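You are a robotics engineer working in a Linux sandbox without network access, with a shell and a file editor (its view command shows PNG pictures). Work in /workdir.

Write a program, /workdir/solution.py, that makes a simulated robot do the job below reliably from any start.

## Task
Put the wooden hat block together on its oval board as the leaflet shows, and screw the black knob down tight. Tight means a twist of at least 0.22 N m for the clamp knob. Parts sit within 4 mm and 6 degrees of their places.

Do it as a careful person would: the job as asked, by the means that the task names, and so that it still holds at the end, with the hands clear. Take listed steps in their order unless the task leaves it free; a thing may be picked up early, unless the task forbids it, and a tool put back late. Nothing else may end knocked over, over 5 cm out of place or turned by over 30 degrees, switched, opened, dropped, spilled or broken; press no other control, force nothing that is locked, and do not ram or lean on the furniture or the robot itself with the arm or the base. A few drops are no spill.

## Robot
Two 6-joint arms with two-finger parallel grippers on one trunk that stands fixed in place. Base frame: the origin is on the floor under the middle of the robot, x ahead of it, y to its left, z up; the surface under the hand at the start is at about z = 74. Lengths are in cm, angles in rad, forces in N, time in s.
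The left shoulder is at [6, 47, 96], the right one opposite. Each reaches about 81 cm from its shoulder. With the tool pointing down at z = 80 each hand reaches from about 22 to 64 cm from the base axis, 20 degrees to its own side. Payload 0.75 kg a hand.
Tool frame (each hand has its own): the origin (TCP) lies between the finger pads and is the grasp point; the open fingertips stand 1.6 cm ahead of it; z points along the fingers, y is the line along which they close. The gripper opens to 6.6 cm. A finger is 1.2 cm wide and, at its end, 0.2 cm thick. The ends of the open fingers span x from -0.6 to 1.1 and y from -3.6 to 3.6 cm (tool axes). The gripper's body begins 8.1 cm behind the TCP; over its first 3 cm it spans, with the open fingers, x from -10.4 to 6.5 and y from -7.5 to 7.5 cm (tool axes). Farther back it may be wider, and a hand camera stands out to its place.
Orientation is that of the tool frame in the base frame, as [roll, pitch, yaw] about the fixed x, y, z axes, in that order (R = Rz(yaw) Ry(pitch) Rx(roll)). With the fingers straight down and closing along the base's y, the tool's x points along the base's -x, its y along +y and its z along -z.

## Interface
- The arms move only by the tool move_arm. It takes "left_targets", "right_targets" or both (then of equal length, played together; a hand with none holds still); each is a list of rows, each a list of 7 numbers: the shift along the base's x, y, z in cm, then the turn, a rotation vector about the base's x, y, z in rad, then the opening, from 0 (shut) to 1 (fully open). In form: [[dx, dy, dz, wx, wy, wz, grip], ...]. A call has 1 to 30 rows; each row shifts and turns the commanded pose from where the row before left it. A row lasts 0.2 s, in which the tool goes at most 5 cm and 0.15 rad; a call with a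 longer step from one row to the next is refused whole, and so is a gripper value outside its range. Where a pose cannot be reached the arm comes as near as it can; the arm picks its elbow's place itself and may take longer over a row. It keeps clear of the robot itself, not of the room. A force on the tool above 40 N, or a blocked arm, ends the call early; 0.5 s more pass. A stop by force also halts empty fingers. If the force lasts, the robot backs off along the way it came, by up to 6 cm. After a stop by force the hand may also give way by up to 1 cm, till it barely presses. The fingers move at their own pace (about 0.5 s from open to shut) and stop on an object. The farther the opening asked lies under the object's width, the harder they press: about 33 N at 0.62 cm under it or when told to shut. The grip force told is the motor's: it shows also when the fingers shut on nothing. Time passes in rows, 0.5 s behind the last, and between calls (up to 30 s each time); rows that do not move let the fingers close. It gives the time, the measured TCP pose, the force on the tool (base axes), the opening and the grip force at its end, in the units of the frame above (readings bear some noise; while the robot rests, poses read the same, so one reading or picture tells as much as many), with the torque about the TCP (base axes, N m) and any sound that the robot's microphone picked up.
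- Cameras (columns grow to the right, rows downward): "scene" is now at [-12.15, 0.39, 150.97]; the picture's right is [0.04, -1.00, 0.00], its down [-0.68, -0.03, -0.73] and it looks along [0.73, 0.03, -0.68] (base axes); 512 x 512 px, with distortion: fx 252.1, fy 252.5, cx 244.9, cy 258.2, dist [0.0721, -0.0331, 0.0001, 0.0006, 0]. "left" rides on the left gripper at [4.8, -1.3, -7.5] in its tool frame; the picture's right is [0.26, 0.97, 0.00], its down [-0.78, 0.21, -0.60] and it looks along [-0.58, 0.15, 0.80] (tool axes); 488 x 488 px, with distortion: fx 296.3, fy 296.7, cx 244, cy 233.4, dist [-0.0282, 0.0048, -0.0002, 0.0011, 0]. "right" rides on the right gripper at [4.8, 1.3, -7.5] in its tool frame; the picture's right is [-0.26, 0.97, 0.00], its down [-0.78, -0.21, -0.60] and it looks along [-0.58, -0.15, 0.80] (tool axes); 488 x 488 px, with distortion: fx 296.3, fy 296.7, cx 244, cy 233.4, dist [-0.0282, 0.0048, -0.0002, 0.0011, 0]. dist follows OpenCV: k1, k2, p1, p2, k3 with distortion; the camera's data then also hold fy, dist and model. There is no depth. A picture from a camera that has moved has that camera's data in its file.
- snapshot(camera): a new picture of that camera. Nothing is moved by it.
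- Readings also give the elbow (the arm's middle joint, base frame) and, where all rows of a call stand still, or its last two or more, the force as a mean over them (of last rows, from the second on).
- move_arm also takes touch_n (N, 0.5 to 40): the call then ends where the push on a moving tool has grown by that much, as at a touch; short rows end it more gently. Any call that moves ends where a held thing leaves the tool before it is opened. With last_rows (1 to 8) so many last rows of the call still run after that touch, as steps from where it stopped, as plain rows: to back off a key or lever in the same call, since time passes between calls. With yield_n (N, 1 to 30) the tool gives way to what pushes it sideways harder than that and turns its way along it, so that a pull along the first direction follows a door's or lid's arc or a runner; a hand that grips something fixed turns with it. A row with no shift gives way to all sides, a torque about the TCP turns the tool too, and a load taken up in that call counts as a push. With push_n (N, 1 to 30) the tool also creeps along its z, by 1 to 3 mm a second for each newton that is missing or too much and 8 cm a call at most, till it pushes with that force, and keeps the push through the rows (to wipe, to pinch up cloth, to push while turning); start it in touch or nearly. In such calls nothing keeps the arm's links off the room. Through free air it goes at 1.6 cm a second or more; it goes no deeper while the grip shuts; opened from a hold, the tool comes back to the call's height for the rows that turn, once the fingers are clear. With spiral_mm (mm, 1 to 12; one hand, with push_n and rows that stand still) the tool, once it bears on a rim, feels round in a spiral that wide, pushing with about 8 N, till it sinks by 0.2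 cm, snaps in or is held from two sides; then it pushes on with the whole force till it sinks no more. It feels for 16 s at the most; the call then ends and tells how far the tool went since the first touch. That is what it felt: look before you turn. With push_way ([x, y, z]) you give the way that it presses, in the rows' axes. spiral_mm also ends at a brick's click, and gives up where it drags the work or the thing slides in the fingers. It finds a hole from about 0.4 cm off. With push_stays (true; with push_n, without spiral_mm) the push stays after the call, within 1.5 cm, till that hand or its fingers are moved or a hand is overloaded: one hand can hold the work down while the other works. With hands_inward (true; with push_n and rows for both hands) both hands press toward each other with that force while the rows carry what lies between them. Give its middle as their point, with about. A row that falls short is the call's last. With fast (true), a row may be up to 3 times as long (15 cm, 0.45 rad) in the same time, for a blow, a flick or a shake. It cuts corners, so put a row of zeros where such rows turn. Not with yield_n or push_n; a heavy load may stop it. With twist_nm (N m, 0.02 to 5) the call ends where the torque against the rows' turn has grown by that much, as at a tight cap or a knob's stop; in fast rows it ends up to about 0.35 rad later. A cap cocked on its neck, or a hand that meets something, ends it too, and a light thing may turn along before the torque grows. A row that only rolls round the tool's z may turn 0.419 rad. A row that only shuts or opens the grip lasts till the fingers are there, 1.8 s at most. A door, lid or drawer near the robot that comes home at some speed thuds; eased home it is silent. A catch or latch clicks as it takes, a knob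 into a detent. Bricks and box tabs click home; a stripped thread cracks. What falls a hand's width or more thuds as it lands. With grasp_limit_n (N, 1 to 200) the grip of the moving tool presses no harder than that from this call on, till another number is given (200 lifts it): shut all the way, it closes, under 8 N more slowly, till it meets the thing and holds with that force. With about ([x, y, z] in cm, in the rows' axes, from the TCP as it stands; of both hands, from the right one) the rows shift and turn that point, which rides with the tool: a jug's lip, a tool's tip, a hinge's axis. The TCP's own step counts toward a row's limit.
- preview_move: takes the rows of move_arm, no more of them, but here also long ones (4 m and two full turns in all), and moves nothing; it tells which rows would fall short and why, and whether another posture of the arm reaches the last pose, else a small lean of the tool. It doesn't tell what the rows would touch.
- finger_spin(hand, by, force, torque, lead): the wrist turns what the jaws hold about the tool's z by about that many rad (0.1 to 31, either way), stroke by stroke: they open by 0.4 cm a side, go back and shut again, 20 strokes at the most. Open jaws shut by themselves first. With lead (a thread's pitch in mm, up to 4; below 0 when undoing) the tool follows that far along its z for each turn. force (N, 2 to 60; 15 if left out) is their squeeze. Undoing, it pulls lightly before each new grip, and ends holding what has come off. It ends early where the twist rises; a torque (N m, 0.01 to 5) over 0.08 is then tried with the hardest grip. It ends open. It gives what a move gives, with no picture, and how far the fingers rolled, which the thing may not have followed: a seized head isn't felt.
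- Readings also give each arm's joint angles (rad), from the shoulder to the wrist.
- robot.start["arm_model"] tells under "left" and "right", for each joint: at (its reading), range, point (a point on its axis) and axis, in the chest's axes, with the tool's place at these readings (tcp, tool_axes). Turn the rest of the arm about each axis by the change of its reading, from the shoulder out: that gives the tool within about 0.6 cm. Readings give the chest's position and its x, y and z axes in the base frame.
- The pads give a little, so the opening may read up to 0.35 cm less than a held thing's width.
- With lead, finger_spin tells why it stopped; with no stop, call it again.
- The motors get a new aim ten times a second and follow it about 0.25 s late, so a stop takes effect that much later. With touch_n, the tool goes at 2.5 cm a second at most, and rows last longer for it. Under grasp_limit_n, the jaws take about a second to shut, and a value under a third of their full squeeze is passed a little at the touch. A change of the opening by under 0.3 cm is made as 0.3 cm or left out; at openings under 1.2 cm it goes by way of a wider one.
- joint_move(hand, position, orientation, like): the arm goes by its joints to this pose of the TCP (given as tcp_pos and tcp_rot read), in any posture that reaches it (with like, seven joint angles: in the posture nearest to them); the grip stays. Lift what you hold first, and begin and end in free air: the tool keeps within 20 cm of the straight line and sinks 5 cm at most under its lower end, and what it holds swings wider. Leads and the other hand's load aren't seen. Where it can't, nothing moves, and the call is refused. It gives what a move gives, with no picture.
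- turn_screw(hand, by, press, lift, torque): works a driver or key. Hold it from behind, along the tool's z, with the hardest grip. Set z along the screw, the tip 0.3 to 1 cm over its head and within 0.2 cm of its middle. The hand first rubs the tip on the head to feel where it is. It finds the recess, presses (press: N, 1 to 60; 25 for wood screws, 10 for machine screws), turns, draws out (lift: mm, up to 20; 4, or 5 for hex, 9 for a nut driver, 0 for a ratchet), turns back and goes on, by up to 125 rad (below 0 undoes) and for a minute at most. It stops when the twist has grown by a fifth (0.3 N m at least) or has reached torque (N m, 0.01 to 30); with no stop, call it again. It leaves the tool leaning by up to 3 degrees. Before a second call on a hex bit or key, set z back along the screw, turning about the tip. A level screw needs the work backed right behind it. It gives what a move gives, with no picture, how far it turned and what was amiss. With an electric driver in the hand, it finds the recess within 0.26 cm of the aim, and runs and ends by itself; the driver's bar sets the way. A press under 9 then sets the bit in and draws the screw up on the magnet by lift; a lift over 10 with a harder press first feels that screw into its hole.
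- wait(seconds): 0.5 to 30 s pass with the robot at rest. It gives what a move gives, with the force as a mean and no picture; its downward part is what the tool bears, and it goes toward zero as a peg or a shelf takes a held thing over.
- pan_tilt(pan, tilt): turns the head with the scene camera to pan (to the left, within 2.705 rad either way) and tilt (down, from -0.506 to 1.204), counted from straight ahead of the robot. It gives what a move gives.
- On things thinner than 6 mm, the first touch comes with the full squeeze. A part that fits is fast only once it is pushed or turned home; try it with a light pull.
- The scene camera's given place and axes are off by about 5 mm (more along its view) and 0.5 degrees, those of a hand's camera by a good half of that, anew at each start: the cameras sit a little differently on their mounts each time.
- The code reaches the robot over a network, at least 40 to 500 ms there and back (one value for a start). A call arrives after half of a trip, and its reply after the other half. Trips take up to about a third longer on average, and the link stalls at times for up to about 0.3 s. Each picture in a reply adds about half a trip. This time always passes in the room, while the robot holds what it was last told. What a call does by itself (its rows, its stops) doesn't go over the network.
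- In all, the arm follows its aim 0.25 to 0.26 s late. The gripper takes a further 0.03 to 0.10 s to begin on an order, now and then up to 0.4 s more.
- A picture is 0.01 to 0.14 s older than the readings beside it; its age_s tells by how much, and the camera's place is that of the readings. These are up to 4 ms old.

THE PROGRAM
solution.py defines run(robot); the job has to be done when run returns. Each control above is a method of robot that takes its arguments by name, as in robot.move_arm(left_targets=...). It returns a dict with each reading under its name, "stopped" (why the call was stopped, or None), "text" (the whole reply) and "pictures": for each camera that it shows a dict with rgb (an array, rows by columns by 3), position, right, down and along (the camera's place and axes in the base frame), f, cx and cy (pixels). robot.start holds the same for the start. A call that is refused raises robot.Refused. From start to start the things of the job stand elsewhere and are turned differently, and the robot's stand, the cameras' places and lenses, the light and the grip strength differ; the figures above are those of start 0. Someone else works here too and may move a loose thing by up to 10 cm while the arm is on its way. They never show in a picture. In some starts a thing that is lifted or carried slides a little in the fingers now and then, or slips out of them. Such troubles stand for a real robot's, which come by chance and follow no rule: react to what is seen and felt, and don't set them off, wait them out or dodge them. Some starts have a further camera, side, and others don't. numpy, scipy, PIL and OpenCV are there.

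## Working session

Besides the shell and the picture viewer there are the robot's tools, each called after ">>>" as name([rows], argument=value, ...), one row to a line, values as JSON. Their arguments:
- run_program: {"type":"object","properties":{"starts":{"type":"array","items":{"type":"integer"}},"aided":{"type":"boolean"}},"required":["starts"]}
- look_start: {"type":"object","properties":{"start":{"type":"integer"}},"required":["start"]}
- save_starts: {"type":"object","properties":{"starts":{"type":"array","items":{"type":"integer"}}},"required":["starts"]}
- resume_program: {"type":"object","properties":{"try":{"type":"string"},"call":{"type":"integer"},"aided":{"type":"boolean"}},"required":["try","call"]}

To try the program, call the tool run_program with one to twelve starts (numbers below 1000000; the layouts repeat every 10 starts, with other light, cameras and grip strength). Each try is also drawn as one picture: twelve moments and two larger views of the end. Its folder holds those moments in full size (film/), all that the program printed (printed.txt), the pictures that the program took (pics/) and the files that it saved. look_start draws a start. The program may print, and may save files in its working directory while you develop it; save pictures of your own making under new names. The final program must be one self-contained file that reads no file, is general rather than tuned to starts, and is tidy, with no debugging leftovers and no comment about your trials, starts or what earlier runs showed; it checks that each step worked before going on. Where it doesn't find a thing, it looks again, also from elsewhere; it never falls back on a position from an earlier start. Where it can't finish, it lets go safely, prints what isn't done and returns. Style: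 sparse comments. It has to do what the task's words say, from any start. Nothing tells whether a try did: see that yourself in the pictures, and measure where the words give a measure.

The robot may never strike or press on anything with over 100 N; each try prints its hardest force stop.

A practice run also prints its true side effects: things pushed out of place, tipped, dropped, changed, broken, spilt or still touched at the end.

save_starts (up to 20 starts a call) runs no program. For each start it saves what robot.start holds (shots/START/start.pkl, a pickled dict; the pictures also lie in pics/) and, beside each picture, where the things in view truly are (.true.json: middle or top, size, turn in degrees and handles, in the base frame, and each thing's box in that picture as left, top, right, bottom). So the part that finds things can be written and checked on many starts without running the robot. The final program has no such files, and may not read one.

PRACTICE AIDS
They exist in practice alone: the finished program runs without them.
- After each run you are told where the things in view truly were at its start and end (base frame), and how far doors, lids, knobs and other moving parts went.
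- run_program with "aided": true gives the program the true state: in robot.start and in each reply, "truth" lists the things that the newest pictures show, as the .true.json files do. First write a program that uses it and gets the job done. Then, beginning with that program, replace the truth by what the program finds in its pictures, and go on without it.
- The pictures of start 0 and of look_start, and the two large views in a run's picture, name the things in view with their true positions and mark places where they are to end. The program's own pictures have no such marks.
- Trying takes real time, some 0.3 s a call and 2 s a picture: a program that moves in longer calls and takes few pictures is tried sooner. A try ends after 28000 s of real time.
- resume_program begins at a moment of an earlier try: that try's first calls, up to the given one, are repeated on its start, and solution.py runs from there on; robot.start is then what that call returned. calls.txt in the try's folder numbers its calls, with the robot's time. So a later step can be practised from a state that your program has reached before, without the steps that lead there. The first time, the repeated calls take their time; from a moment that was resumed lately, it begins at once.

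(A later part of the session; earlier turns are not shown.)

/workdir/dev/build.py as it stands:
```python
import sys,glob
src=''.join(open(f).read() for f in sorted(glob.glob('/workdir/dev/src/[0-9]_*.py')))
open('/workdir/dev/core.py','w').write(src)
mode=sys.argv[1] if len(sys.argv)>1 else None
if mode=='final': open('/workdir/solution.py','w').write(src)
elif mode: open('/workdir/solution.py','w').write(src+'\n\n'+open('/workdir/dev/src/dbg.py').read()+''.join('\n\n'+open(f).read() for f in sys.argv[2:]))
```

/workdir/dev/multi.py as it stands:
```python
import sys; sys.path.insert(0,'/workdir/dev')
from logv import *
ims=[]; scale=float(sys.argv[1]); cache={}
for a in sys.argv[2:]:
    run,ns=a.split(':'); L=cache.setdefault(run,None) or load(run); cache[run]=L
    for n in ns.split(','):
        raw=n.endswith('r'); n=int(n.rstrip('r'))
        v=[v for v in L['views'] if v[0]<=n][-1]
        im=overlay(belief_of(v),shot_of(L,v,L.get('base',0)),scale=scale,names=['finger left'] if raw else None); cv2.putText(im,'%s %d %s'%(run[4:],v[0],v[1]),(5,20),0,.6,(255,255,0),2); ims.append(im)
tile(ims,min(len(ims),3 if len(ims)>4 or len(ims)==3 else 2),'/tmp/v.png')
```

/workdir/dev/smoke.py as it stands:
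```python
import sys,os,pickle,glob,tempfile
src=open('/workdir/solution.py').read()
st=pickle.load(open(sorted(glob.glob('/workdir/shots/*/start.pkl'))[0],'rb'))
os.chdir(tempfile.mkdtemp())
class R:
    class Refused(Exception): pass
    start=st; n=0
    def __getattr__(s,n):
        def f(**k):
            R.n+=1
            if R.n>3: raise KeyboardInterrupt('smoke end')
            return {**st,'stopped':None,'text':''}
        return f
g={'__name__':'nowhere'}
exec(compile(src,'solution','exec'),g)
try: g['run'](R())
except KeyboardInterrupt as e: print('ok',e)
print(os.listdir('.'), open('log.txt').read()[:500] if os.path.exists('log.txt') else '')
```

>>> resume_program(try="031_start11", call=332, aided=true)

```text
start 11: the program ran to its end; ended at 1563 s after 480 calls; force stops 1, the hardest at 40 N; side effects: none; picture: runs/035_start11/film.png
truly, at the start (base frame, cm): block board middle [45.5, 0.0, 80.8], turned -90.0 degrees; long brim piece middle [31.7, 31.0, 75.1], turned -87.0 degrees; long brim piece middle [31.2, -34.4, 75.1], turned -94.0 degrees; short brim piece middle [42.6, 27.8, 75.1], turned -170.0 degrees; short brim piece middle [43.4, -26.9, 75.1], turned -155.0 degrees; crown side piece middle [60.8, 36.3, 78.6], turned -85.0 degrees; crown side piece middle [73.2, -27.6, 78.6], turned 7.0 degrees; crown end piece middle [64.4, 10.4, 78.2], turned -104.0 degrees; crown end piece middle [57.5, -21.4, 78.2], turned -68.0 degrees; centre block middle [58.0, -32.7, 78.2], turned 151.0 degrees; dark crease bar middle [56.6, 21.3, 75.0], turned 2.0 degrees; clamp knob middle [50.8, 35.7, 75.0], turned -86.0 degrees
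truly, at the end (base frame, cm): block board middle [45.2, -0.4, 80.8], turned -91.0 degrees; long brim piece middle [36.4, -0.3, 76.9], turned -91.0 degrees; long brim piece middle [53.8, -0.6, 76.9], turned 89.0 degrees; short brim piece middle [45.2, 10.2, 76.9], turned 89.0 degrees; short brim piece middle [45.1, -11.2, 76.9], turned -91.0 degrees; crown side piece middle [39.9, -0.4, 80.4], turned -90.0 degrees; crown side piece middle [50.3, -0.6, 80.4], turned 90.0 degrees; crown end piece middle [45.2, 6.2, 80.0], turned 90.0 degrees; crown end piece middle [45.0, -7.0, 80.0], turned -90.0 degrees; centre block middle [45.3, -0.5, 80.0], turned -90.0 degrees; dark crease bar middle [45.2, -0.5, 85.2], turned -92.0 degrees; clamp knob middle [45.2, -0.4, 87.2], turned -30.0 degrees
The hat block is together, and the knob resisted 0.62 N m.
812 END t 1563 real 1601 cpu 71
```

```bash
cd /workdir/dev; for r in 034_start15 035_start11; do grep "PICK\|GAUGE\|TROUBLE\|AUDIT\|SPREAD\|PUSH" ../runs/$r/log.txt | sed "s/  */ /g; s/ board:.*//" | cut -c1-135; done; python build.py dbg; python smoke.py | head -2 | cut -c1-100; grep -c "_DROP\|_BLOB" ../solution.py
```

```text
 368 785.1 AUDIT () set() long2(-0.03 -0.04 0.00 | -0.0 -0.0 0.0) long1(-0.09 -0.03 0.01 | -0.0 -0.0 -0.2) short2(0.02 0.05 0.02 | -0.0
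 376 808.0 PICK end 2 0 9.16 left at [-0.3 0. 4.2] lean 80 (61.3 33.1 76.6 149) stop (43.6 28.3 76.7 -150)
 400 865.0 PICK end 2 0 8.99 left at [-0.3 0. 7.3] lean 45 (43.9 28.3 76.6 131) 
 426 922.2 GAUGE end 2 True (-0.19 0.20 -0.00 | 0.0 -0.0 0.9) T(-0.22 0.28 0.00 | tilt 0 yaw 1)
 433 941.1 PICK centre 1 0 8.71 right at [0. 0. 7.2] lean 0 (61.0 -36.6 74.0 25) stop (34.8 -10.4 74.0 90)
 455 989.2 PICK centre 1 0 4.52 left at [0. 0. 7.2] lean 20 (35.0 -10.4 74.0 90) 
 523 1116.8 GAUGE centre 1 True (0.11 -0.02 -0.00 | -0.0 0.0 -0.7) T(0.10 -0.00 0.00 | tilt 0 yaw 0)
 530 1131.4 PICK bar 1 1 0.34 left at [0. 0. 1.2] lean 15 (56.1 34.2 74.0 111) 
 548 1166.6 GAUGE bar 1 True (0.09 0.04 0.04 | -0.0 -0.0 -0.4) T(0.10 0.10 0.00 | tilt 0 yaw 0)
 552 1176.1 AUDIT () set() long2(-0.03 -0.08 -0.01 | -0.0 -0.0 0.1) long1(-0.04 -0.06 0.00 | 0.0 -0.0 0.1) short2(0.04 0.08 0.01 | -0.0
 559 1190.3 PICK knob 1 0 0.34 left at [0. 0. 1.1] lean 15 (47.9 51.1 74.0 2) 
 606 1280.0 GAUGE knob 1 True (-0.02 0.02 0.80 | 0.0 -0.0 0.5) T(0.00 0.00 0.70 | tilt 0 yaw 80) knob1:0.92/111
 859 1749.0 AUDIT () set() long2(-0.05 -0.07 -0.00 | 0.0 -0.0 0.2) long1(-0.07 -0.03 -0.03 | 0.0 -0.0 0.1) short2(0.03 0.10 0.00 | -0.0
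 336 685.2 AUDIT () set() long1(-0.03 -0.07 -0.01 | -0.0 0.0 0.1) long2(-0.03 -0.07 -0.02 | -0.0 0.0 0.1) short1(0.02 -0.04 -0.00 | -0.
 344 713.3 PICK end 2 0 10.79 left at [-0. 0. 4.2] lean 70 (64.7 25.9 76.5 -41) stop (61.2 28.3 76.4 0)
 368 762.9 PICK end 2 0 9.11 left at [-0. 0. 6.3] lean -50 (61.2 28.3 76.4 0) stop (55.3 28.3 74.0 180)
 395 814.5 PICK end 2 0 2.12 left at [-0. 0. 6.3] lean 20 (55.5 28.3 74.0 -180) 
 417 848.6 GAUGE end 2 True (0.13 -0.04 0.00 | 0.0 -0.0 0.1) T(0.07 -0.10 0.00 | tilt 0 yaw 0)
 425 871.4 PICK end 1 1 2.13 right at [-0. 0. 6.3] lean 20 (53.3 -24.9 74.0 -170) 
 457 928.2 GAUGE end 1 True (-0.04 -0.05 0.01 | -0.0 0.0 0.9) T(-0.03 -0.10 0.00 | tilt 0 yaw 1)
 465 950.9 PICK centre 1 1 4.69 right at [0. 0. 7.2] lean 25 (46.2 -29.7 74.0 106) 
 491 995.1 GAUGE centre 1 True (0.01 0.06 -0.01 | 0.0 -0.0 0.5) T(-0.00 0.10 0.00 | tilt 0 yaw 1)
 499 1017.0 PICK bar 1 1 0.63 left at [0. 0. 1.2] lean 20 (55.9 20.8 74.0 1) 
 519 1060.7 GAUGE bar 1 True (-0.01 0.02 0.03 | -0.0 0.0 -0.5) T(0.00 0.00 0.00 | tilt 0 yaw -1)
 523 1070.5 AUDIT () set() long1(-0.05 -0.06 -0.02 | 0.0 0.0 0.1) long2(-0.05 -0.07 -0.03 | -0.0 0.0 0.1) short1(0.06 -0.02 -0.01 | -0.
 530 1085.0 PICK knob 1 0 0.54 left at [0. 0. 1.] lean 20 (50.8 35.7 74.0 2) 
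 546 1114.7 GAUGE knob 1 True (0.01 0.02 0.78 | -0.0 -0.0 -0.2) T(0.00 0.00 0.70 | tilt 0 yaw -87) knob1:0.95/116
 810 1558.1 AUDIT () set() long1(-0.04 -0.01 -0.03 | 0.0 -0.0 0.1) long2(-0.05 -0.06 -0.04 | -0.0 0.0 0.1) short1(0.07 -0.00 -0.01 | -0
4 END t 0 real 0 cpu 1
ok smoke end
0
```

>>> run_program(starts=[20,21,22,23,24,25,26,27,28,29,14,18], aided=true)

```text
start 20: the program ran to its end; ended at 1484 s after 723 calls; force stops 0; side effects: none; picture: runs/036_start20/film.png
truly, at the start (base frame, cm): block board middle [46.6, 10.0, 80.8], turned 170.0 degrees; long brim piece middle [31.6, 38.8, 75.1], turned -90.0 degrees; long brim piece middle [31.0, -21.0, 75.1], turned -87.0 degrees; short brim piece middle [43.1, 38.8, 75.1], turned -174.0 degrees; short brim piece middle [41.2, -19.4, 75.1], turned -177.0 degrees; crown side piece middle [62.1, 47.4, 78.6], turned -94.0 degrees; crown side piece middle [51.6, -20.9, 78.6], turned -75.0 degrees; crown end piece middle [53.5, 31.6, 78.2], turned -132.0 degrees; crown end piece middle [62.4, -12.1, 78.2], turned -25.0 degrees; centre block middle [41.4, -41.5, 78.2], turned 80.0 degrees; dark crease bar middle [49.3, 59.5, 75.0], turned -165.0 degrees; clamp knob middle [44.9, 51.2, 75.0], turned 27.0 degrees
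truly, at the end (base frame, cm): block board middle [46.6, 10.0, 80.8], turned 170.0 degrees; long brim piece middle [48.1, 18.6, 76.9], turned 170.0 degrees; long brim piece middle [45.1, 1.3, 76.9], turned -10.0 degrees; short brim piece middle [36.1, 11.9, 76.9], turned 170.0 degrees; short brim piece middle [57.2, 8.1, 76.9], turned -10.0 degrees; crown side piece middle [47.4, 15.1, 80.4], turned 170.0 degrees; crown side piece middle [45.7, 4.8, 80.4], turned -10.0 degrees; crown end piece middle [40.1, 11.3, 80.0], turned 171.0 degrees; crown end piece middle [53.1, 8.7, 80.0], turned -10.0 degrees; centre block middle [46.6, 9.9, 80.0], turned 170.0 degrees; dark crease bar middle [46.6, 10.0, 85.2], turned -9.0 degrees; clamp knob middle [46.6, 10.0, 87.2], turned 85.0 degrees
Taking it up afresh: the crease bar sits oddly in the fingers.
The hat block is together, and the knob resisted 0.51 N m.
723 END t 1484 real 2026 cpu 128

start 21: the program ran to its end; ended at 1676 s after 791 calls; force stops 0; side effects: none; picture: runs/036_start21/film.png
truly, at the start (base frame, cm): block board middle [45.5, 0.0, 80.8], turned -90.0 degrees; long brim piece middle [31.7, 31.0, 75.1], turned -87.0 degrees; long brim piece middle [31.3, -34.4, 75.1], turned -94.0 degrees; short brim piece middle [42.6, 27.8, 75.1], turned -170.0 degrees; short brim piece middle [43.4, -26.9, 75.1], turned -155.0 degrees; crown side piece middle [60.8, 36.3, 78.6], turned -85.0 degrees; crown side piece middle [73.2, -27.6, 78.6], turned 7.0 degrees; crown end piece middle [64.4, 10.4, 78.2], turned -104.0 degrees; crown end piece middle [57.5, -21.4, 78.2], turned -68.0 degrees; centre block middle [58.1, -32.6, 78.2], turned 152.0 degrees; dark crease bar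 middle [56.6, 21.3, 75.0], turned 2.0 degrees; clamp knob middle [50.8, 35.7, 75.0], turned -86.0 degrees
truly, at the end (base frame, cm): block board middle [44.9, 0.4, 80.8], turned -91.0 degrees; long brim piece middle [53.7, 0.3, 76.9], turned 89.0 degrees; long brim piece middle [36.2, 0.7, 76.9], turned -91.0 degrees; short brim piece middle [45.2, 11.1, 76.9], turned 89.0 degrees; short brim piece middle [44.7, -10.1, 76.9], turned -91.0 degrees; crown side piece middle [39.9, 0.8, 80.4], turned -92.0 degrees; crown side piece middle [50.2, 0.6, 80.4], turned 90.0 degrees; crown end piece middle [45.1, 7.1, 80.0], turned 89.0 degrees; crown end piece middle [45.1, -6.0, 80.0], turned -91.0 degrees; dark crease bar middle [44.8, 0.5, 85.2], turned 89.0 degrees; clamp knob middle [44.9, 0.4, 87.2], turned -92.0 degrees
Taking it up afresh: the crease bar sits oddly in the fingers.
The hat block is together, and the knob resisted 0.43 N m.
791 END t 1675 real 2398 cpu 113

start 22: the program ran to its end; ended at 1251 s after 640 calls; force stops 0; side effects: none; picture: runs/036_start22/film.png
truly, at the start (base frame, cm): block board middle [42.1, 6.5, 80.8], turned -177.0 degrees; long brim piece middle [30.0, 37.1, 75.1], turned -87.0 degrees; long brim piece middle [30.7, -24.6, 75.1], turned -87.0 degrees; short brim piece middle [41.6, 31.4, 75.1], turned 173.0 degrees; short brim piece middle [41.8, -21.8, 75.1], turned 176.0 degrees; crown side piece middle [57.0, 46.8, 78.6], turned 2.0 degrees; crown side piece middle [51.7, -27.1, 78.6], turned 94.0 degrees; crown end piece middle [54.1, 27.5, 78.2], turned -19.0 degrees; crown end piece middle [70.7, -25.9, 78.2], turned 12.0 degrees; centre block middle [45.2, -44.8, 78.2],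 turned -38.0 degrees; dark crease bar middle [54.3, 36.6, 75.0], turned 5.0 degrees; clamp knob middle [35.4, 53.5, 75.0], turned 75.0 degrees
truly, at the end (base frame, cm): block board middle [42.1, 6.5, 80.8], turned -177.0 degrees; long brim piece middle [41.5, 15.3, 76.9], turned -177.0 degrees; long brim piece middle [42.6, -2.3, 76.9], turned 3.0 degrees; short brim piece middle [52.8, 7.1, 76.9], turned 3.0 degrees; short brim piece middle [31.4, 5.9, 76.9], turned -177.0 degrees; crown side piece middle [41.9, 11.8, 80.4], turned -178.0 degrees; crown side piece middle [42.2, 1.3, 80.4], turned 2.0 degrees; crown end piece middle [48.8, 6.7, 80.0], turned 2.0 degrees; crown end piece middle [35.5, 6.3, 80.0], turned -178.0 degrees; dark crease bar middle [42.2, 6.5, 85.2], turned 2.0 degrees; clamp knob middle [42.1, 6.5, 87.2], turned -115.0 degrees
The hat block is together, and the knob resisted 0.46 N m.
640 END t 1251 real 1781 cpu 123

start 23: the program ran to its end; ended at 1361 s after 725 calls; force stops 0; side effects: none; picture: runs/036_start23/film.png
truly, at the start (base frame, cm): block board middle [48.7, 4.5, 80.8], turned -91.0 degrees; long brim piece middle [35.3, 40.2, 75.1], turned -88.0 degrees; long brim piece middle [34.3, -28.3, 75.1], turned 99.0 degrees; short brim piece middle [44.9, 32.4, 75.1], turned -179.0 degrees; short brim piece middle [45.6, -21.0, 75.1], turned 176.0 degrees; crown side piece middle [63.0, 34.7, 78.6], turned -79.0 degrees; crown side piece middle [65.3, -30.6, 78.6], turned -150.0 degrees; crown end piece middle [69.6, 20.7, 78.2], turned -83.0 degrees; crown end piece middle [53.7, -17.8, 78.2], turned -90.0 degrees; centre block middle [54.1, -42.8, 78.2], turned 164.0 degrees;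 dark crease bar middle [53.5, 32.8, 75.0], turned -92.0 degrees; clamp knob middle [43.9, 48.1, 75.0], turned 77.0 degrees
truly, at the end (base frame, cm): block board middle [48.7, 4.5, 80.8], turned -91.0 degrees; long brim piece middle [57.5, 4.4, 76.9], turned 89.0 degrees; long brim piece middle [40.0, 4.7, 76.9], turned -92.0 degrees; short brim piece middle [49.0, 15.2, 76.9], turned 89.0 degrees; short brim piece middle [48.5, -6.1, 76.9], turned -91.0 degrees; crown side piece middle [54.0, 4.6, 80.4], turned 89.0 degrees; crown side piece middle [43.6, 4.7, 80.4], turned -92.0 degrees; crown end piece middle [49.0, 11.2, 80.0], turned 88.0 degrees; crown end piece middle [48.6, -2.1, 80.0], turned -92.0 degrees; dark crease bar middle [48.7, 4.5, 85.2], turned 89.0 degrees; clamp knob middle [48.7, 4.5, 87.2], turned -120.0 degrees
The hat block is together, and the knob resisted 0.51 N m.
725 END t 1361 real 1824 cpu 109

start 24: the program ran to its end; ended at 1241 s after 620 calls; force stops 0; side effects: none; picture: runs/036_start24/film.png
truly, at the start (base frame, cm): block board middle [45.5, 0.0, 80.8], turned -90.0 degrees; long brim piece middle [31.5, 30.1, 75.1], turned -80.0 degrees; long brim piece middle [30.7, -33.7, 75.1], turned -92.0 degrees; short brim piece middle [48.3, 49.7, 75.1], turned -9.0 degrees; short brim piece middle [45.2, -25.1, 75.1], turned -180.0 degrees; crown side piece middle [59.4, 34.0, 78.6], turned -106.0 degrees; crown side piece middle [61.3, -39.1, 78.6], turned 95.0 degrees; crown end piece middle [58.4, 19.4, 78.2], turned -79.0 degrees; crown end piece middle [59.3, -20.7, 78.2], turned -103.0 degrees; centre block middle [34.6, -50.4, 78.2], turned -20.0 degrees; dark crease bar middle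 [46.0, 24.2, 75.0], turned -129.0 degrees; clamp knob middle [42.4, 35.6, 75.0], turned -167.0 degrees
truly, at the end (base frame, cm): block board middle [37.0, -0.8, 80.8], turned -91.0 degrees; long brim piece middle [45.8, -0.8, 76.9], turned 89.0 degrees; long brim piece middle [28.2, -0.6, 76.9], turned -91.0 degrees; short brim piece middle [37.2, 10.0, 76.9], turned 89.0 degrees; short brim piece middle [36.9, -11.5, 76.9], turned -91.0 degrees; crown side piece middle [31.8, -0.7, 80.4], turned -91.0 degrees; crown side piece middle [42.3, -0.7, 80.4], turned 90.0 degrees; crown end piece middle [37.0, 5.8, 80.0], turned 90.0 degrees; crown end piece middle [37.2, -7.4, 80.0], turned -90.0 degrees; dark crease bar middle [37.0, -0.8, 85.2], turned 89.0 degrees; clamp knob middle [37.0, -0.8, 87.2], turned 19.0 degrees
Taking it up afresh: the left hand's camera does not see the board.
Taking it up afresh: the centre block left the fingers.
294 HUNT centre 1
The hat block is together, and the knob resisted 0.39 N m.
620 END t 1241 real 1680 cpu 97

start 25: the program ran to its end; ended at 1631 s after 836 calls; force stops 1, the hardest at 40 N; side effects: none; picture: runs/036_start25/film.png
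truly, at the start (base frame, cm): block board middle [49.6, 6.3, 80.8], turned -88.0 degrees; long brim piece middle [33.6, 38.5, 75.1], turned 93.0 degrees; long brim piece middle [34.6, -29.3, 75.1], turned 89.0 degrees; short brim piece middle [43.5, 34.0, 75.1], turned 2.0 degrees; short brim piece middle [45.1, -24.7, 75.1], turned -179.0 degrees; crown side piece middle [64.7, 53.0, 78.6], turned 73.0 degrees; crown side piece middle [59.7, -19.2, 78.6], turned 37.0 degrees; crown end piece middle [66.0, 33.8, 78.2], turned -110.0 degrees; crown end piece middle [69.2, 6.1, 78.2], turned 29.0 degrees; centre block middle [60.8, -36.3, 78.2], turned 25.0 degrees; dark crease bar middle [55.9, 34.3, 75.0], turned -68.0 degrees; clamp knob middle [47.8, 51.1, 75.0], turned 83.0 degrees
truly, at the end (base frame, cm): block board middle [49.6, 6.3, 80.8], turned -88.0 degrees; long brim piece middle [58.4, 6.6, 76.9], turned 92.0 degrees; long brim piece middle [40.8, 6.0, 76.9], turned -88.0 degrees; short brim piece middle [49.2, 17.0, 76.9], turned 92.0 degrees; short brim piece middle [50.0, -4.3, 76.9], turned -88.0 degrees; crown side piece middle [44.4, 6.1, 80.4], turned -87.0 degrees; crown side piece middle [54.8, 6.5, 80.4], turned 92.0 degrees; crown end piece middle [49.3, 12.8, 80.0], turned 93.0 degrees; crown end piece middle [49.9, -0.3, 80.0], turned -87.0 degrees; centre block middle [49.7, 6.3, 80.0], turned -87.0 degrees; dark crease bar middle [49.7, 6.4, 85.2], turned 93.0 degrees; clamp knob middle [49.6, 6.3, 87.2], turned 137.0 degrees
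Taking it up afresh: the crown side piece left the fingers.
213 HUNT side 2
Taking it up afresh: the crown end piece sits oddly in the fingers.
The hat block is together, and the knob resisted 0.39 N m.
836 END t 1631 real 2143 cpu 131

start 26: the program ran to its end; ended at 881 s after 351 calls; force stops 0; side effects: none; picture: runs/036_start26/film.png
truly, at the start (base frame, cm): block board middle [44.5, 7.6, 80.8], turned -91.0 degrees; long brim piece middle [29.4, 41.7, 75.1], turned -87.0 degrees; long brim piece middle [31.1, -24.5, 75.1], turned -98.0 degrees; short brim piece middle [39.3, 32.7, 75.1], turned -177.0 degrees; short brim piece middle [50.1, -18.7, 75.1], turned 47.0 degrees; crown side piece middle [59.4, 46.2, 78.6], turned -98.0 degrees; crown side piece middle [67.8, -24.9, 78.6], turned -104.0 degrees; crown end piece middle [41.8, 51.7, 78.2], turned 93.0 degrees; crown end piece middle [63.7, 10.8, 78.2], turned -123.0 degrees; centre block middle [46.8, -37.2, 78.2], turned 55.0 degrees; dark crease bar middle [49.3, 40.4, 75.0], turned -104.0 degrees; clamp knob middle [51.7, 27.4, 75.0], turned -144.0 degrees
truly, at the end (base frame, cm): block board middle [44.5, 7.6, 80.8], turned -91.0 degrees; long brim piece middle [53.3, 7.4, 76.9], turned 89.0 degrees; long brim piece middle [35.7, 7.7, 76.9], turned -92.0 degrees; short brim piece middle [44.7, 18.3, 76.9], turned 89.0 degrees; short brim piece middle [44.2, -3.1, 76.9], turned -91.0 degrees; crown side piece middle [49.7, 7.5, 80.4], turned 90.0 degrees; crown side piece middle [39.3, 7.5, 80.4], turned -91.0 degrees; crown end piece middle [44.6, 14.3, 80.0], turned 89.0 degrees; crown end piece middle [66.3, 5.8, 76.6], turned -32.0 degrees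; centre block middle [46.8, -37.2, 78.2], turned 55.0 degrees; dark crease bar middle [49.3, 40.4, 75.0], turned -104.0 degrees; clamp knob middle [51.7, 27.4, 75.0], turned -144.0 degrees
Taking it up afresh: the crown end piece left the fingers.
236 HUNT end 2
Taking it up afresh: the crown end piece left the fingers.
257 HUNT end 1
Taking it up afresh: no crown end piece is within reach.
294 HUNT end 2
Taking it up afresh: no crown end piece is within reach.
303 HUNT end 2
Taking it up afresh: no crown end piece is within reach.
312 HUNT end 2
Taking it up afresh: no crown end piece is within reach.
321 HUNT end 2
Taking it up afresh: no crown end piece is within reach.
330 HUNT end 2
Taking it up afresh: no crown end piece is within reach.
339 HUNT end 2
Taking it up afresh: no crown end piece is within reach.
348 HUNT end 2
Not done: a crown end piece is not in its place; a centre block is not in its place; a crease bar is not in its place; a clamp knob is not in its place; the knob is not known to be tight.
351 END t 881 real 1044 cpu 138

start 27: the program ran to its end; ended at 787 s after 310 calls; force stops 0; side effects: none; picture: runs/036_start27/film.png
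truly, at the start (base frame, cm): block board middle [48.0, -3.2, 80.8], turned 177.0 degrees; long brim piece middle [29.9, 35.5, 75.1], turned -89.0 degrees; long brim piece middle [31.6, -31.3, 75.1], turned -90.0 degrees; short brim piece middle [39.5, 25.2, 75.1], turned -179.0 degrees; short brim piece middle [56.4, -48.9, 75.1], turned -163.0 degrees; crown side piece middle [59.0, 32.4, 78.6], turned -92.0 degrees; crown side piece middle [68.3, -31.0, 78.6], turned 177.0 degrees; crown end piece middle [53.8, 16.7, 78.2], turned -124.0 degrees; crown end piece middle [42.9, -23.3, 78.2], turned 93.0 degrees; centre block middle [44.4, -40.9, 78.2], turned -130.0 degrees; dark crease bar middle [48.6, 28.5, 75.0], turned -89.0 degrees; clamp knob middle [48.7, 47.4, 75.0], turned 45.0 degrees
truly, at the end (base frame, cm): block board middle [48.0, -3.2, 80.8], turned 177.0 degrees; long brim piece middle [48.5, 5.6, 76.9], turned 177.0 degrees; long brim piece middle [47.5, -12.0, 76.9], turned -3.0 degrees; short brim piece middle [37.4, -2.7, 76.9], turned 177.0 degrees; short brim piece middle [58.7, -3.8, 76.9], turned -2.0 degrees; crown side piece middle [47.6, -8.4, 80.4], turned -4.0 degrees; crown side piece middle [63.5, 4.3, 78.4], turned -78.0 degrees; crown end piece middle [53.8, 16.7, 78.2], turned -124.0 degrees; crown end piece middle [42.9, -23.3, 78.2], turned 93.0 degrees; centre block middle [44.4, -40.9, 78.2], turned -130.0 degrees; dark crease bar middle [48.6, 28.5, 75.0], turned -89.0 degrees; clamp knob middle [48.7, 47.4, 75.0], turned 45.0 degrees
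Taking it up afresh: the crown side piece left the fingers.
211 HUNT side 1
Taking it up afresh: no crown side piece is within reach.
253 HUNT side 1
Taking it up afresh: no crown side piece is within reach.
262 HUNT side 1
Taking it up afresh: no crown side piece is within reach.
271 HUNT side 1
Taking it up afresh: no crown side piece is within reach.
280 HUNT side 1
Taking it up afresh: no crown side piece is within reach.
289 HUNT side 1
Taking it up afresh: no crown side piece is within reach.
298 HUNT side 1
Taking it up afresh: no crown side piece is within reach.
307 HUNT side 1
Not done: a crown side piece is not in its place; a crown end piece is not in its place; a crown end piece is not in its place; a centre block is not in its place; a crease bar is not in its place; a clamp knob is not in its place; the knob is not known to be tight.
310 END t 787 real 926 cpu 113

start 28: the program ran to its end; ended at 1856 s after 798 calls; force stops 1, the hardest at 40 N; side effects: none; picture: runs/036_start28/film.png
truly, at the start (base frame, cm): block board middle [42.3, 15.1, 80.8], turned -91.0 degrees; long brim piece middle [30.6, 44.7, 75.1], turned -86.0 degrees; long brim piece middle [31.3, -15.1, 75.1], turned -100.0 degrees; short brim piece middle [40.9, 41.7, 75.1], turned -177.0 degrees; short brim piece middle [51.4, -8.0, 75.1], turned 99.0 degrees; crown side piece middle [61.6, 48.2, 78.6], turned 96.0 degrees; crown side piece middle [55.4, -23.0, 78.6], turned -98.0 degrees; crown end piece middle [61.9, 25.4, 78.2], turned -63.0 degrees; crown end piece middle [75.8, -22.7, 78.2], turned -170.0 degrees; centre block middle [44.7, -27.7, 78.2], turned 56.0 degrees; dark crease bar middle [52.5, 48.5, 75.0], turned -92.0 degrees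; clamp knob middle [39.5, 63.9, 75.0], turned -178.0 degrees; leaflet middle [79.5, 10.8, 87.3], turned -87.0 degrees
truly, at the end (base frame, cm): block board middle [42.3, 15.2, 80.8], turned -91.0 degrees; long brim piece middle [51.1, 15.1, 76.9], turned 89.0 degrees; long brim piece middle [33.6, 15.3, 76.9], turned -91.0 degrees; short brim piece middle [42.2, 4.5, 76.9], turned -91.0 degrees; short brim piece middle [42.4, 25.9, 76.9], turned 89.0 degrees; crown side piece middle [47.6, 15.2, 80.4], turned 90.0 degrees; crown side piece middle [37.1, 15.0, 80.4], turned -90.0 degrees; crown end piece middle [42.3, 21.8, 80.0], turned 90.0 degrees; crown end piece middle [42.5, 8.6, 80.0], turned -90.0 degrees; centre block middle [42.4, 15.2, 80.0], turned -89.0 degrees; dark crease bar middle [42.4, 15.1, 85.2], turned -89.0 degrees; clamp knob middle [42.3, 15.2, 87.2], turned 161.0 degrees
Taking it up afresh: the crown side piece left the fingers.
238 HUNT side 1
Taking it up afresh: a crown side piece is nowhere to be seen.
295 HUNT side 1
486 PUSH centre 1
499 PUSH centre 1
The hat block is together, and the knob resisted 0.39 N m.
798 END t 1856 real 2395 cpu 177

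start 29: the program ran to its end; ended at 1986 s after 1010 calls; force stops 0; side effects: none; picture: runs/036_start29/film.png
truly, at the start (base frame, cm): block board middle [50.5, 15.0, 80.8], turned -90.0 degrees; long brim piece middle [44.9, 60.0, 75.1], turned 167.0 degrees; long brim piece middle [35.7, -21.0, 75.1], turned -97.0 degrees; short brim piece middle [43.8, 40.6, 75.1], turned 178.0 degrees; short brim piece middle [49.5, -28.6, 75.1], turned 167.0 degrees; crown side piece middle [63.6, 49.2, 78.6], turned -105.0 degrees; crown side piece middle [68.2, -27.1, 78.6], turned -160.0 degrees; crown end piece middle [69.6, 32.2, 78.2], turned 10.0 degrees; crown end piece middle [65.4, -5.3, 78.2], turned -59.0 degrees; centre block middle [49.4, -9.3, 78.2], turned 81.0 degrees; dark crease bar middle [53.6, 42.8, 75.0], turned -88.0 degrees; clamp knob middle [32.4, 33.4, 75.0], turned 170.0 degrees
truly, at the end (base frame, cm): block board middle [50.5, 15.0, 80.8], turned -90.0 degrees; long brim piece middle [41.7, 15.0, 76.9], turned -90.0 degrees; long brim piece middle [59.3, 14.9, 76.9], turned 90.0 degrees; short brim piece middle [50.6, 4.3, 76.9], turned -90.0 degrees; short brim piece middle [50.5, 25.7, 76.9], turned 90.0 degrees; crown side piece middle [55.7, 14.9, 80.4], turned 90.0 degrees; crown side piece middle [45.3, 14.9, 80.4], turned -89.0 degrees; crown end piece middle [50.6, 21.7, 80.0], turned 89.0 degrees; crown end piece middle [50.5, 8.3, 80.0], turned -91.0 degrees; dark crease bar middle [50.6, 14.9, 85.2], turned -90.0 degrees; clamp knob middle [50.5, 15.0, 87.2], turned -99.0 degrees
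Taking it up afresh: the short brim piece left the fingers.
123 HUNT short 1
Taking it up afresh: the board is not where it was.
Taking it up afresh: the short brim piece does not go in.
535 SPREAD 1.4000000000000001
Taking it up afresh: the crease bar does not go in.
The hat block is together, and the knob resisted 0.46 N m.
1010 END t 1986 real 2717 cpu 180

start 14: the program ran to its end; ended at 1795 s after 925 calls; force stops 0; side effects: none; picture: runs/036_start14/film.png
truly, at the start (base frame, cm): block board middle [45.5, 0.0, 80.8], turned -90.0 degrees; long brim piece middle [31.5, 30.1, 75.1], turned -80.0 degrees; long brim piece middle [30.7, -33.7, 75.1], turned -92.0 degrees; short brim piece middle [48.3, 49.7, 75.1], turned -9.0 degrees; short brim piece middle [45.2, -25.1, 75.1], turned -180.0 degrees; crown side piece middle [59.4, 34.0, 78.6], turned -106.0 degrees; crown side piece middle [61.3, -39.1, 78.6], turned 95.0 degrees; crown end piece middle [58.4, 19.4, 78.2], turned -79.0 degrees; crown end piece middle [59.3, -20.7, 78.2], turned -103.0 degrees; centre block middle [34.6, -50.4, 78.2], turned -20.0 degrees; dark crease bar middle [46.0, 24.2, 75.0], turned -129.0 degrees; clamp knob middle [42.4, 35.6, 75.0], turned -167.0 degrees
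truly, at the end (base frame, cm): block board middle [44.2, 1.6, 80.8], turned -90.0 degrees; long brim piece middle [35.5, 1.8, 76.9], turned -90.0 degrees; long brim piece middle [53.0, 1.6, 76.9], turned 89.0 degrees; short brim piece middle [44.3, 12.3, 76.9], turned 90.0 degrees; short brim piece middle [44.1, -8.9, 76.9], turned -90.0 degrees; crown side piece middle [39.0, 1.7, 80.4], turned -90.0 degrees; crown side piece middle [49.5, 1.6, 80.4], turned 89.0 degrees; crown end piece middle [44.3, 8.3, 80.0], turned 89.0 degrees; crown end piece middle [44.1, -4.9, 80.0], turned -90.0 degrees; dark crease bar middle [44.3, 1.7, 85.2], turned -91.0 degrees; clamp knob middle [44.2, 1.6, 87.2], turned -86.0 degrees
Taking it up afresh: the clamp knob does not go in.
Taking it up afresh: the clamp knob does not go in.
Taking it up afresh: the clamp knob does not go in.
The hat block is together, and the knob resisted 0.41 N m.
925 END t 1794 real 2540 cpu 201

start 18: the program ran to its end; ended at 1358 s after 725 calls; force stops 1, the hardest at 40 N; side effects: none; picture: runs/036_start18/film.png
truly, at the start (base frame, cm): block board middle [42.3, 15.1, 80.8], turned -91.0 degrees; long brim piece middle [30.6, 44.7, 75.1], turned -86.0 degrees; long brim piece middle [31.3, -15.1, 75.1], turned -100.0 degrees; short brim piece middle [40.9, 41.7, 75.1], turned -177.0 degrees; short brim piece middle [51.4, -8.0, 75.1], turned 99.0 degrees; crown side piece middle [61.6, 48.1, 78.6], turned 96.0 degrees; crown side piece middle [55.4, -23.1, 78.6], turned -98.0 degrees; crown end piece middle [61.9, 25.4, 78.2], turned -63.0 degrees; crown end piece middle [75.8, -22.8, 78.2], turned -170.0 degrees; centre block middle [44.7, -27.7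, 78.2], turned 56.0 degrees; dark crease bar middle [52.6, 48.4, 75.0], turned -92.0 degrees; clamp knob middle [39.5, 63.9, 75.0], turned -178.0 degrees
truly, at the end (base frame, cm): block board middle [42.4, 15.1, 80.8], turned -91.0 degrees; long brim piece middle [51.1, 15.0, 76.9], turned 89.0 degrees; long brim piece middle [33.6, 15.2, 76.9], turned -91.0 degrees; short brim piece middle [42.2, 4.4, 76.9], turned -91.0 degrees; short brim piece middle [42.5, 25.8, 76.9], turned 89.0 degrees; crown side piece middle [47.5, 15.1, 80.4], turned 89.0 degrees; crown side piece middle [37.1, 15.1, 80.4], turned -90.0 degrees; crown end piece middle [42.5, 21.8, 80.0], turned 90.0 degrees; crown end piece middle [42.4, 8.5, 80.0], turned -90.0 degrees; dark crease bar middle [42.3, 15.1, 85.2], turned -90.0 degrees; clamp knob middle [42.4, 15.1, 87.2], turned 164.0 degrees
313 SPREAD 1.4000000000000001
The hat block is together, and the knob resisted 0.36 N m.
725 END t 1358 real 1897 cpu 116
```

```bash
cd /workdir/dev; for s in 24 25 26 27 28 29; do echo "== $s"; grep -h "PICK\|left the fingers\|SPOT" ../runs/036_start$s/log.txt | grep -B1 -A1 "left the fingers" | sed "s/\['[^]]*\]//; s/  */ /g; s/TROUBLE ('the //; s/left the fingers',)/LEFT/" | cut -c1-170; done; python multi.py 1.25 036_start26:238 036_start27:213 036_start28:240 036_start25:215
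```

```text
== 24
 286 606.2 PICK centre 1 0 3.49 right at [0. 0. 7.2] lean 5 (34.8 -50.5 74.0 160) 
 291 614.3 centre block LEFT [('centre 1', '(35.2 -40.0 76.7 146)', 0.0)]
 296 622.7 SPOT centre 1 True core [ 34.6 -43.5 78.2] tilt 0 yaw 152 T[34.3, -43.6, 78.2] tilt 0 yaw -29.0
== 25
 205 423.0 PICK side 2 0 2.55 left at [1. 0.1 6.1] lean 35 (37.7 -13.2 74.0 90) 
 210 431.4 crown side piece LEFT [('side 2', '(38.1 -13.8 78.2 90)', 0.0)]
 215 444.2 SPOT side 2 True core [ 40.3 -13.6 78.6] tilt 0 yaw 84 T[64.7, 53.0, 78.6] tilt 0 yaw 73.0 T[40.6, -14.0, 78.6] tilt 0 yaw 84.0
== 26
 221 536.3 PICK end 2 1 4.45 left at [-0. 0. 6.3] lean -30 (63.5 11.0 74.0 -124) 
 233 554.0 crown end piece LEFT [('end 2', '(55.0 6.5 87.2 -112)', 0.0)]
 238 568.2 SPOT end 2 True core [66.1 6. 76.9] tilt 93 yaw -32 T[41.8, 51.7, 78.2] tilt 0 yaw 93.0 T[66.3, 5.8, 76.6] tilt 93 yaw -32.0
 249 597.7 PICK end 1 0 0.70 left at [-0. 0. 6.3] lean 0 (41.6 51.9 74.0 93) 
 254 612.0 crown end piece LEFT [('end 1', '(41.3 52.0 76.5 92)', 0.0)]
 259 622.2 SPOT end 1 True core [41. 52.4 78.2] tilt 0 yaw 94 T[41.2, 52.3, 78.2] tilt 0 yaw 94.0 T[66.3, 5.8, 76.6] tilt 93 yaw -32.0
== 27
 197 470.2 PICK side 1 1 2.92 right at [1. 0.1 6.1] lean 35 (68.7 -31.2 74.0 177) 
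 207 496.2 crown side piece LEFT [('side 1', '(45.5 3.1 83.5 -180)', 0.0)]
 213 515.1 SPOT side 1 True core [65. 5.4 79.2] tilt 68 yaw -78 T[31.4, 13.3, 78.6] tilt 0 yaw 90.0 T[63.5, 4.3, 78.4] tilt 69 yaw -78.0
== 28
 211 514.5 PICK side 1 0 2.86 left at [-1. 0.1 6.1] lean 20 (63.3 53.8 74.0 95) 
 227 542.9 crown side piece LEFT [('side 1', '(46.8 14.6 80.6 89)', 0.0)]
 240 579.3 SPOT side 1 False core [43.1 13.8 88.3] tilt 92 yaw -1 T[45.1, 16.4, 80.4] tilt 0 yaw 108.0 T[37.3, 15.0, 80.4] tilt 0 yaw -91.0
== 29
 117 270.8 PICK short 1 1 4.18 right at [0.9 1.6 1. ] lean -40 (49.2 -28.7 74.0 167) 
 120 276.9 short brim piece LEFT [('short 1', '(48.7 -28.8 76.3 167)', 0.0)]
 125 286.6 SPOT short 1 True core [ 49.3 -28.5 75.1] tilt 0 yaw 168 T[43.8, 40.6, 75.1] tilt 0 yaw 178.0 T[49.0, -28.5, 75.1] tilt 0 yaw 168.0
```

View /tmp/v.png

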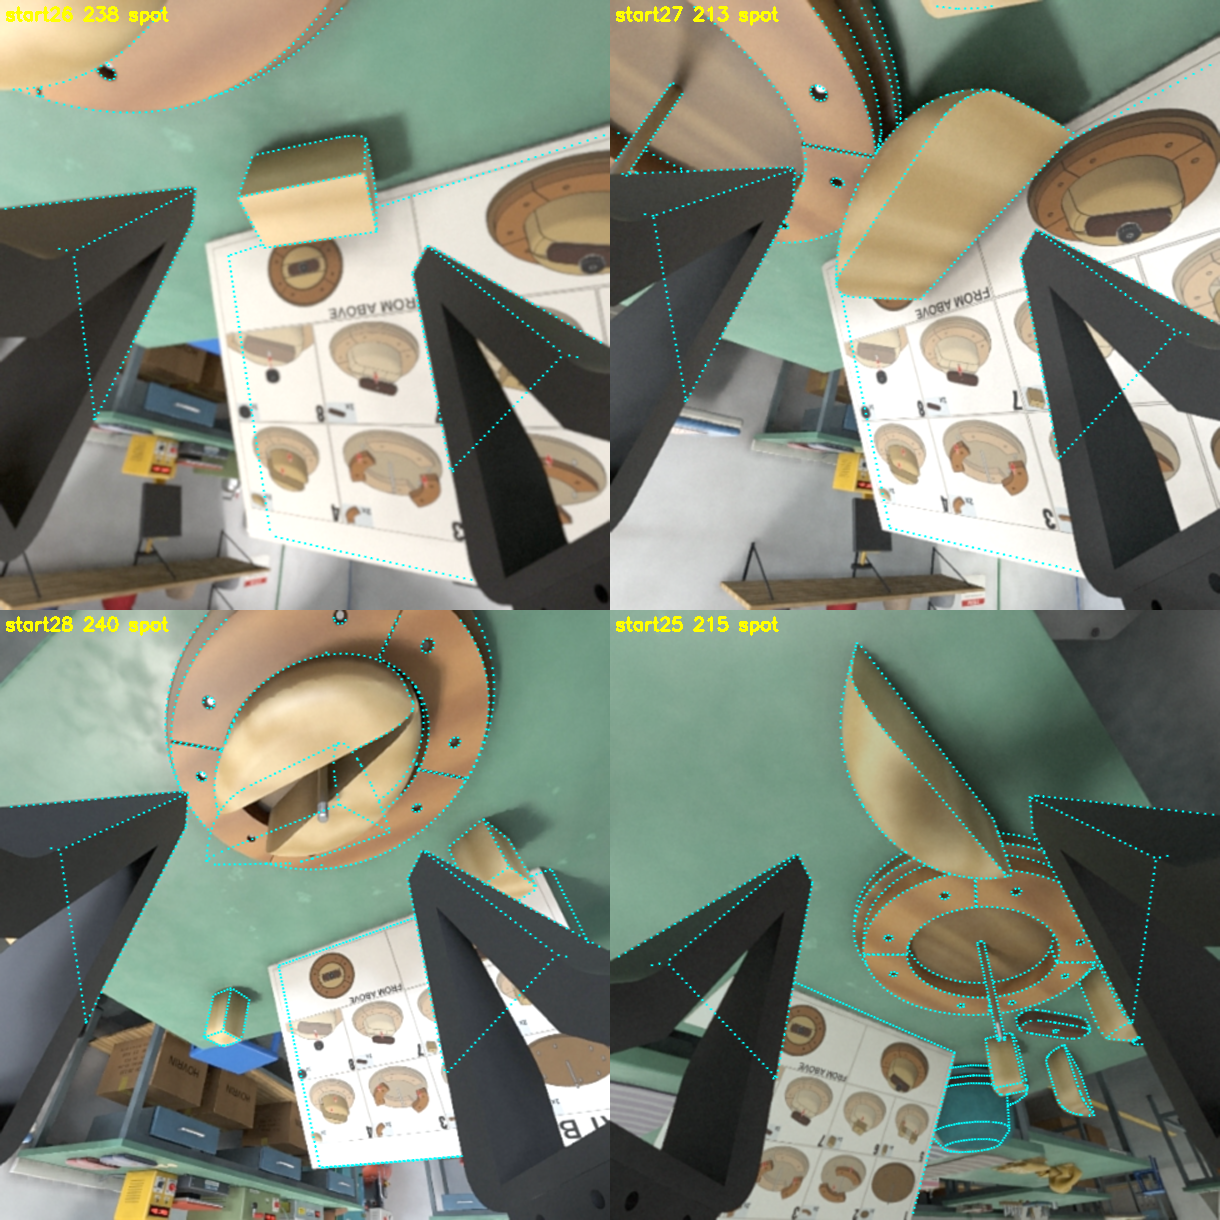

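```bash
cd /workdir/dev; wc -l src/*.py; ls; ls /workdir | head -50
```

```text
   331 src/1_base.py
   425 src/2_vision.py
   359 src/3_motion.py
  1015 src/4_job.py
   131 src/dbg.py
  2261 total
ba.py
build.py
cal_f.py
cal_p.py
cal_p2.py
cal_p3.py
core.py
dtools.py
ed.py
err.pkl
err.py
err2.py
err2lib.py
explore_lib.py
fric.py
g.json
g3.json
heldstat.py
jerr.py
kin0.py
logv.py
mock.py
moves.py
multi.py
old
plansim.py
poses2.pkl
pr.sh
res.py
shapes.py
sheet.py
smoke.py
spoteval.py
src
surv.py
tools.py
vis.py
x_drop.py
dev
pics
runs
shots
solution.py
start0
```

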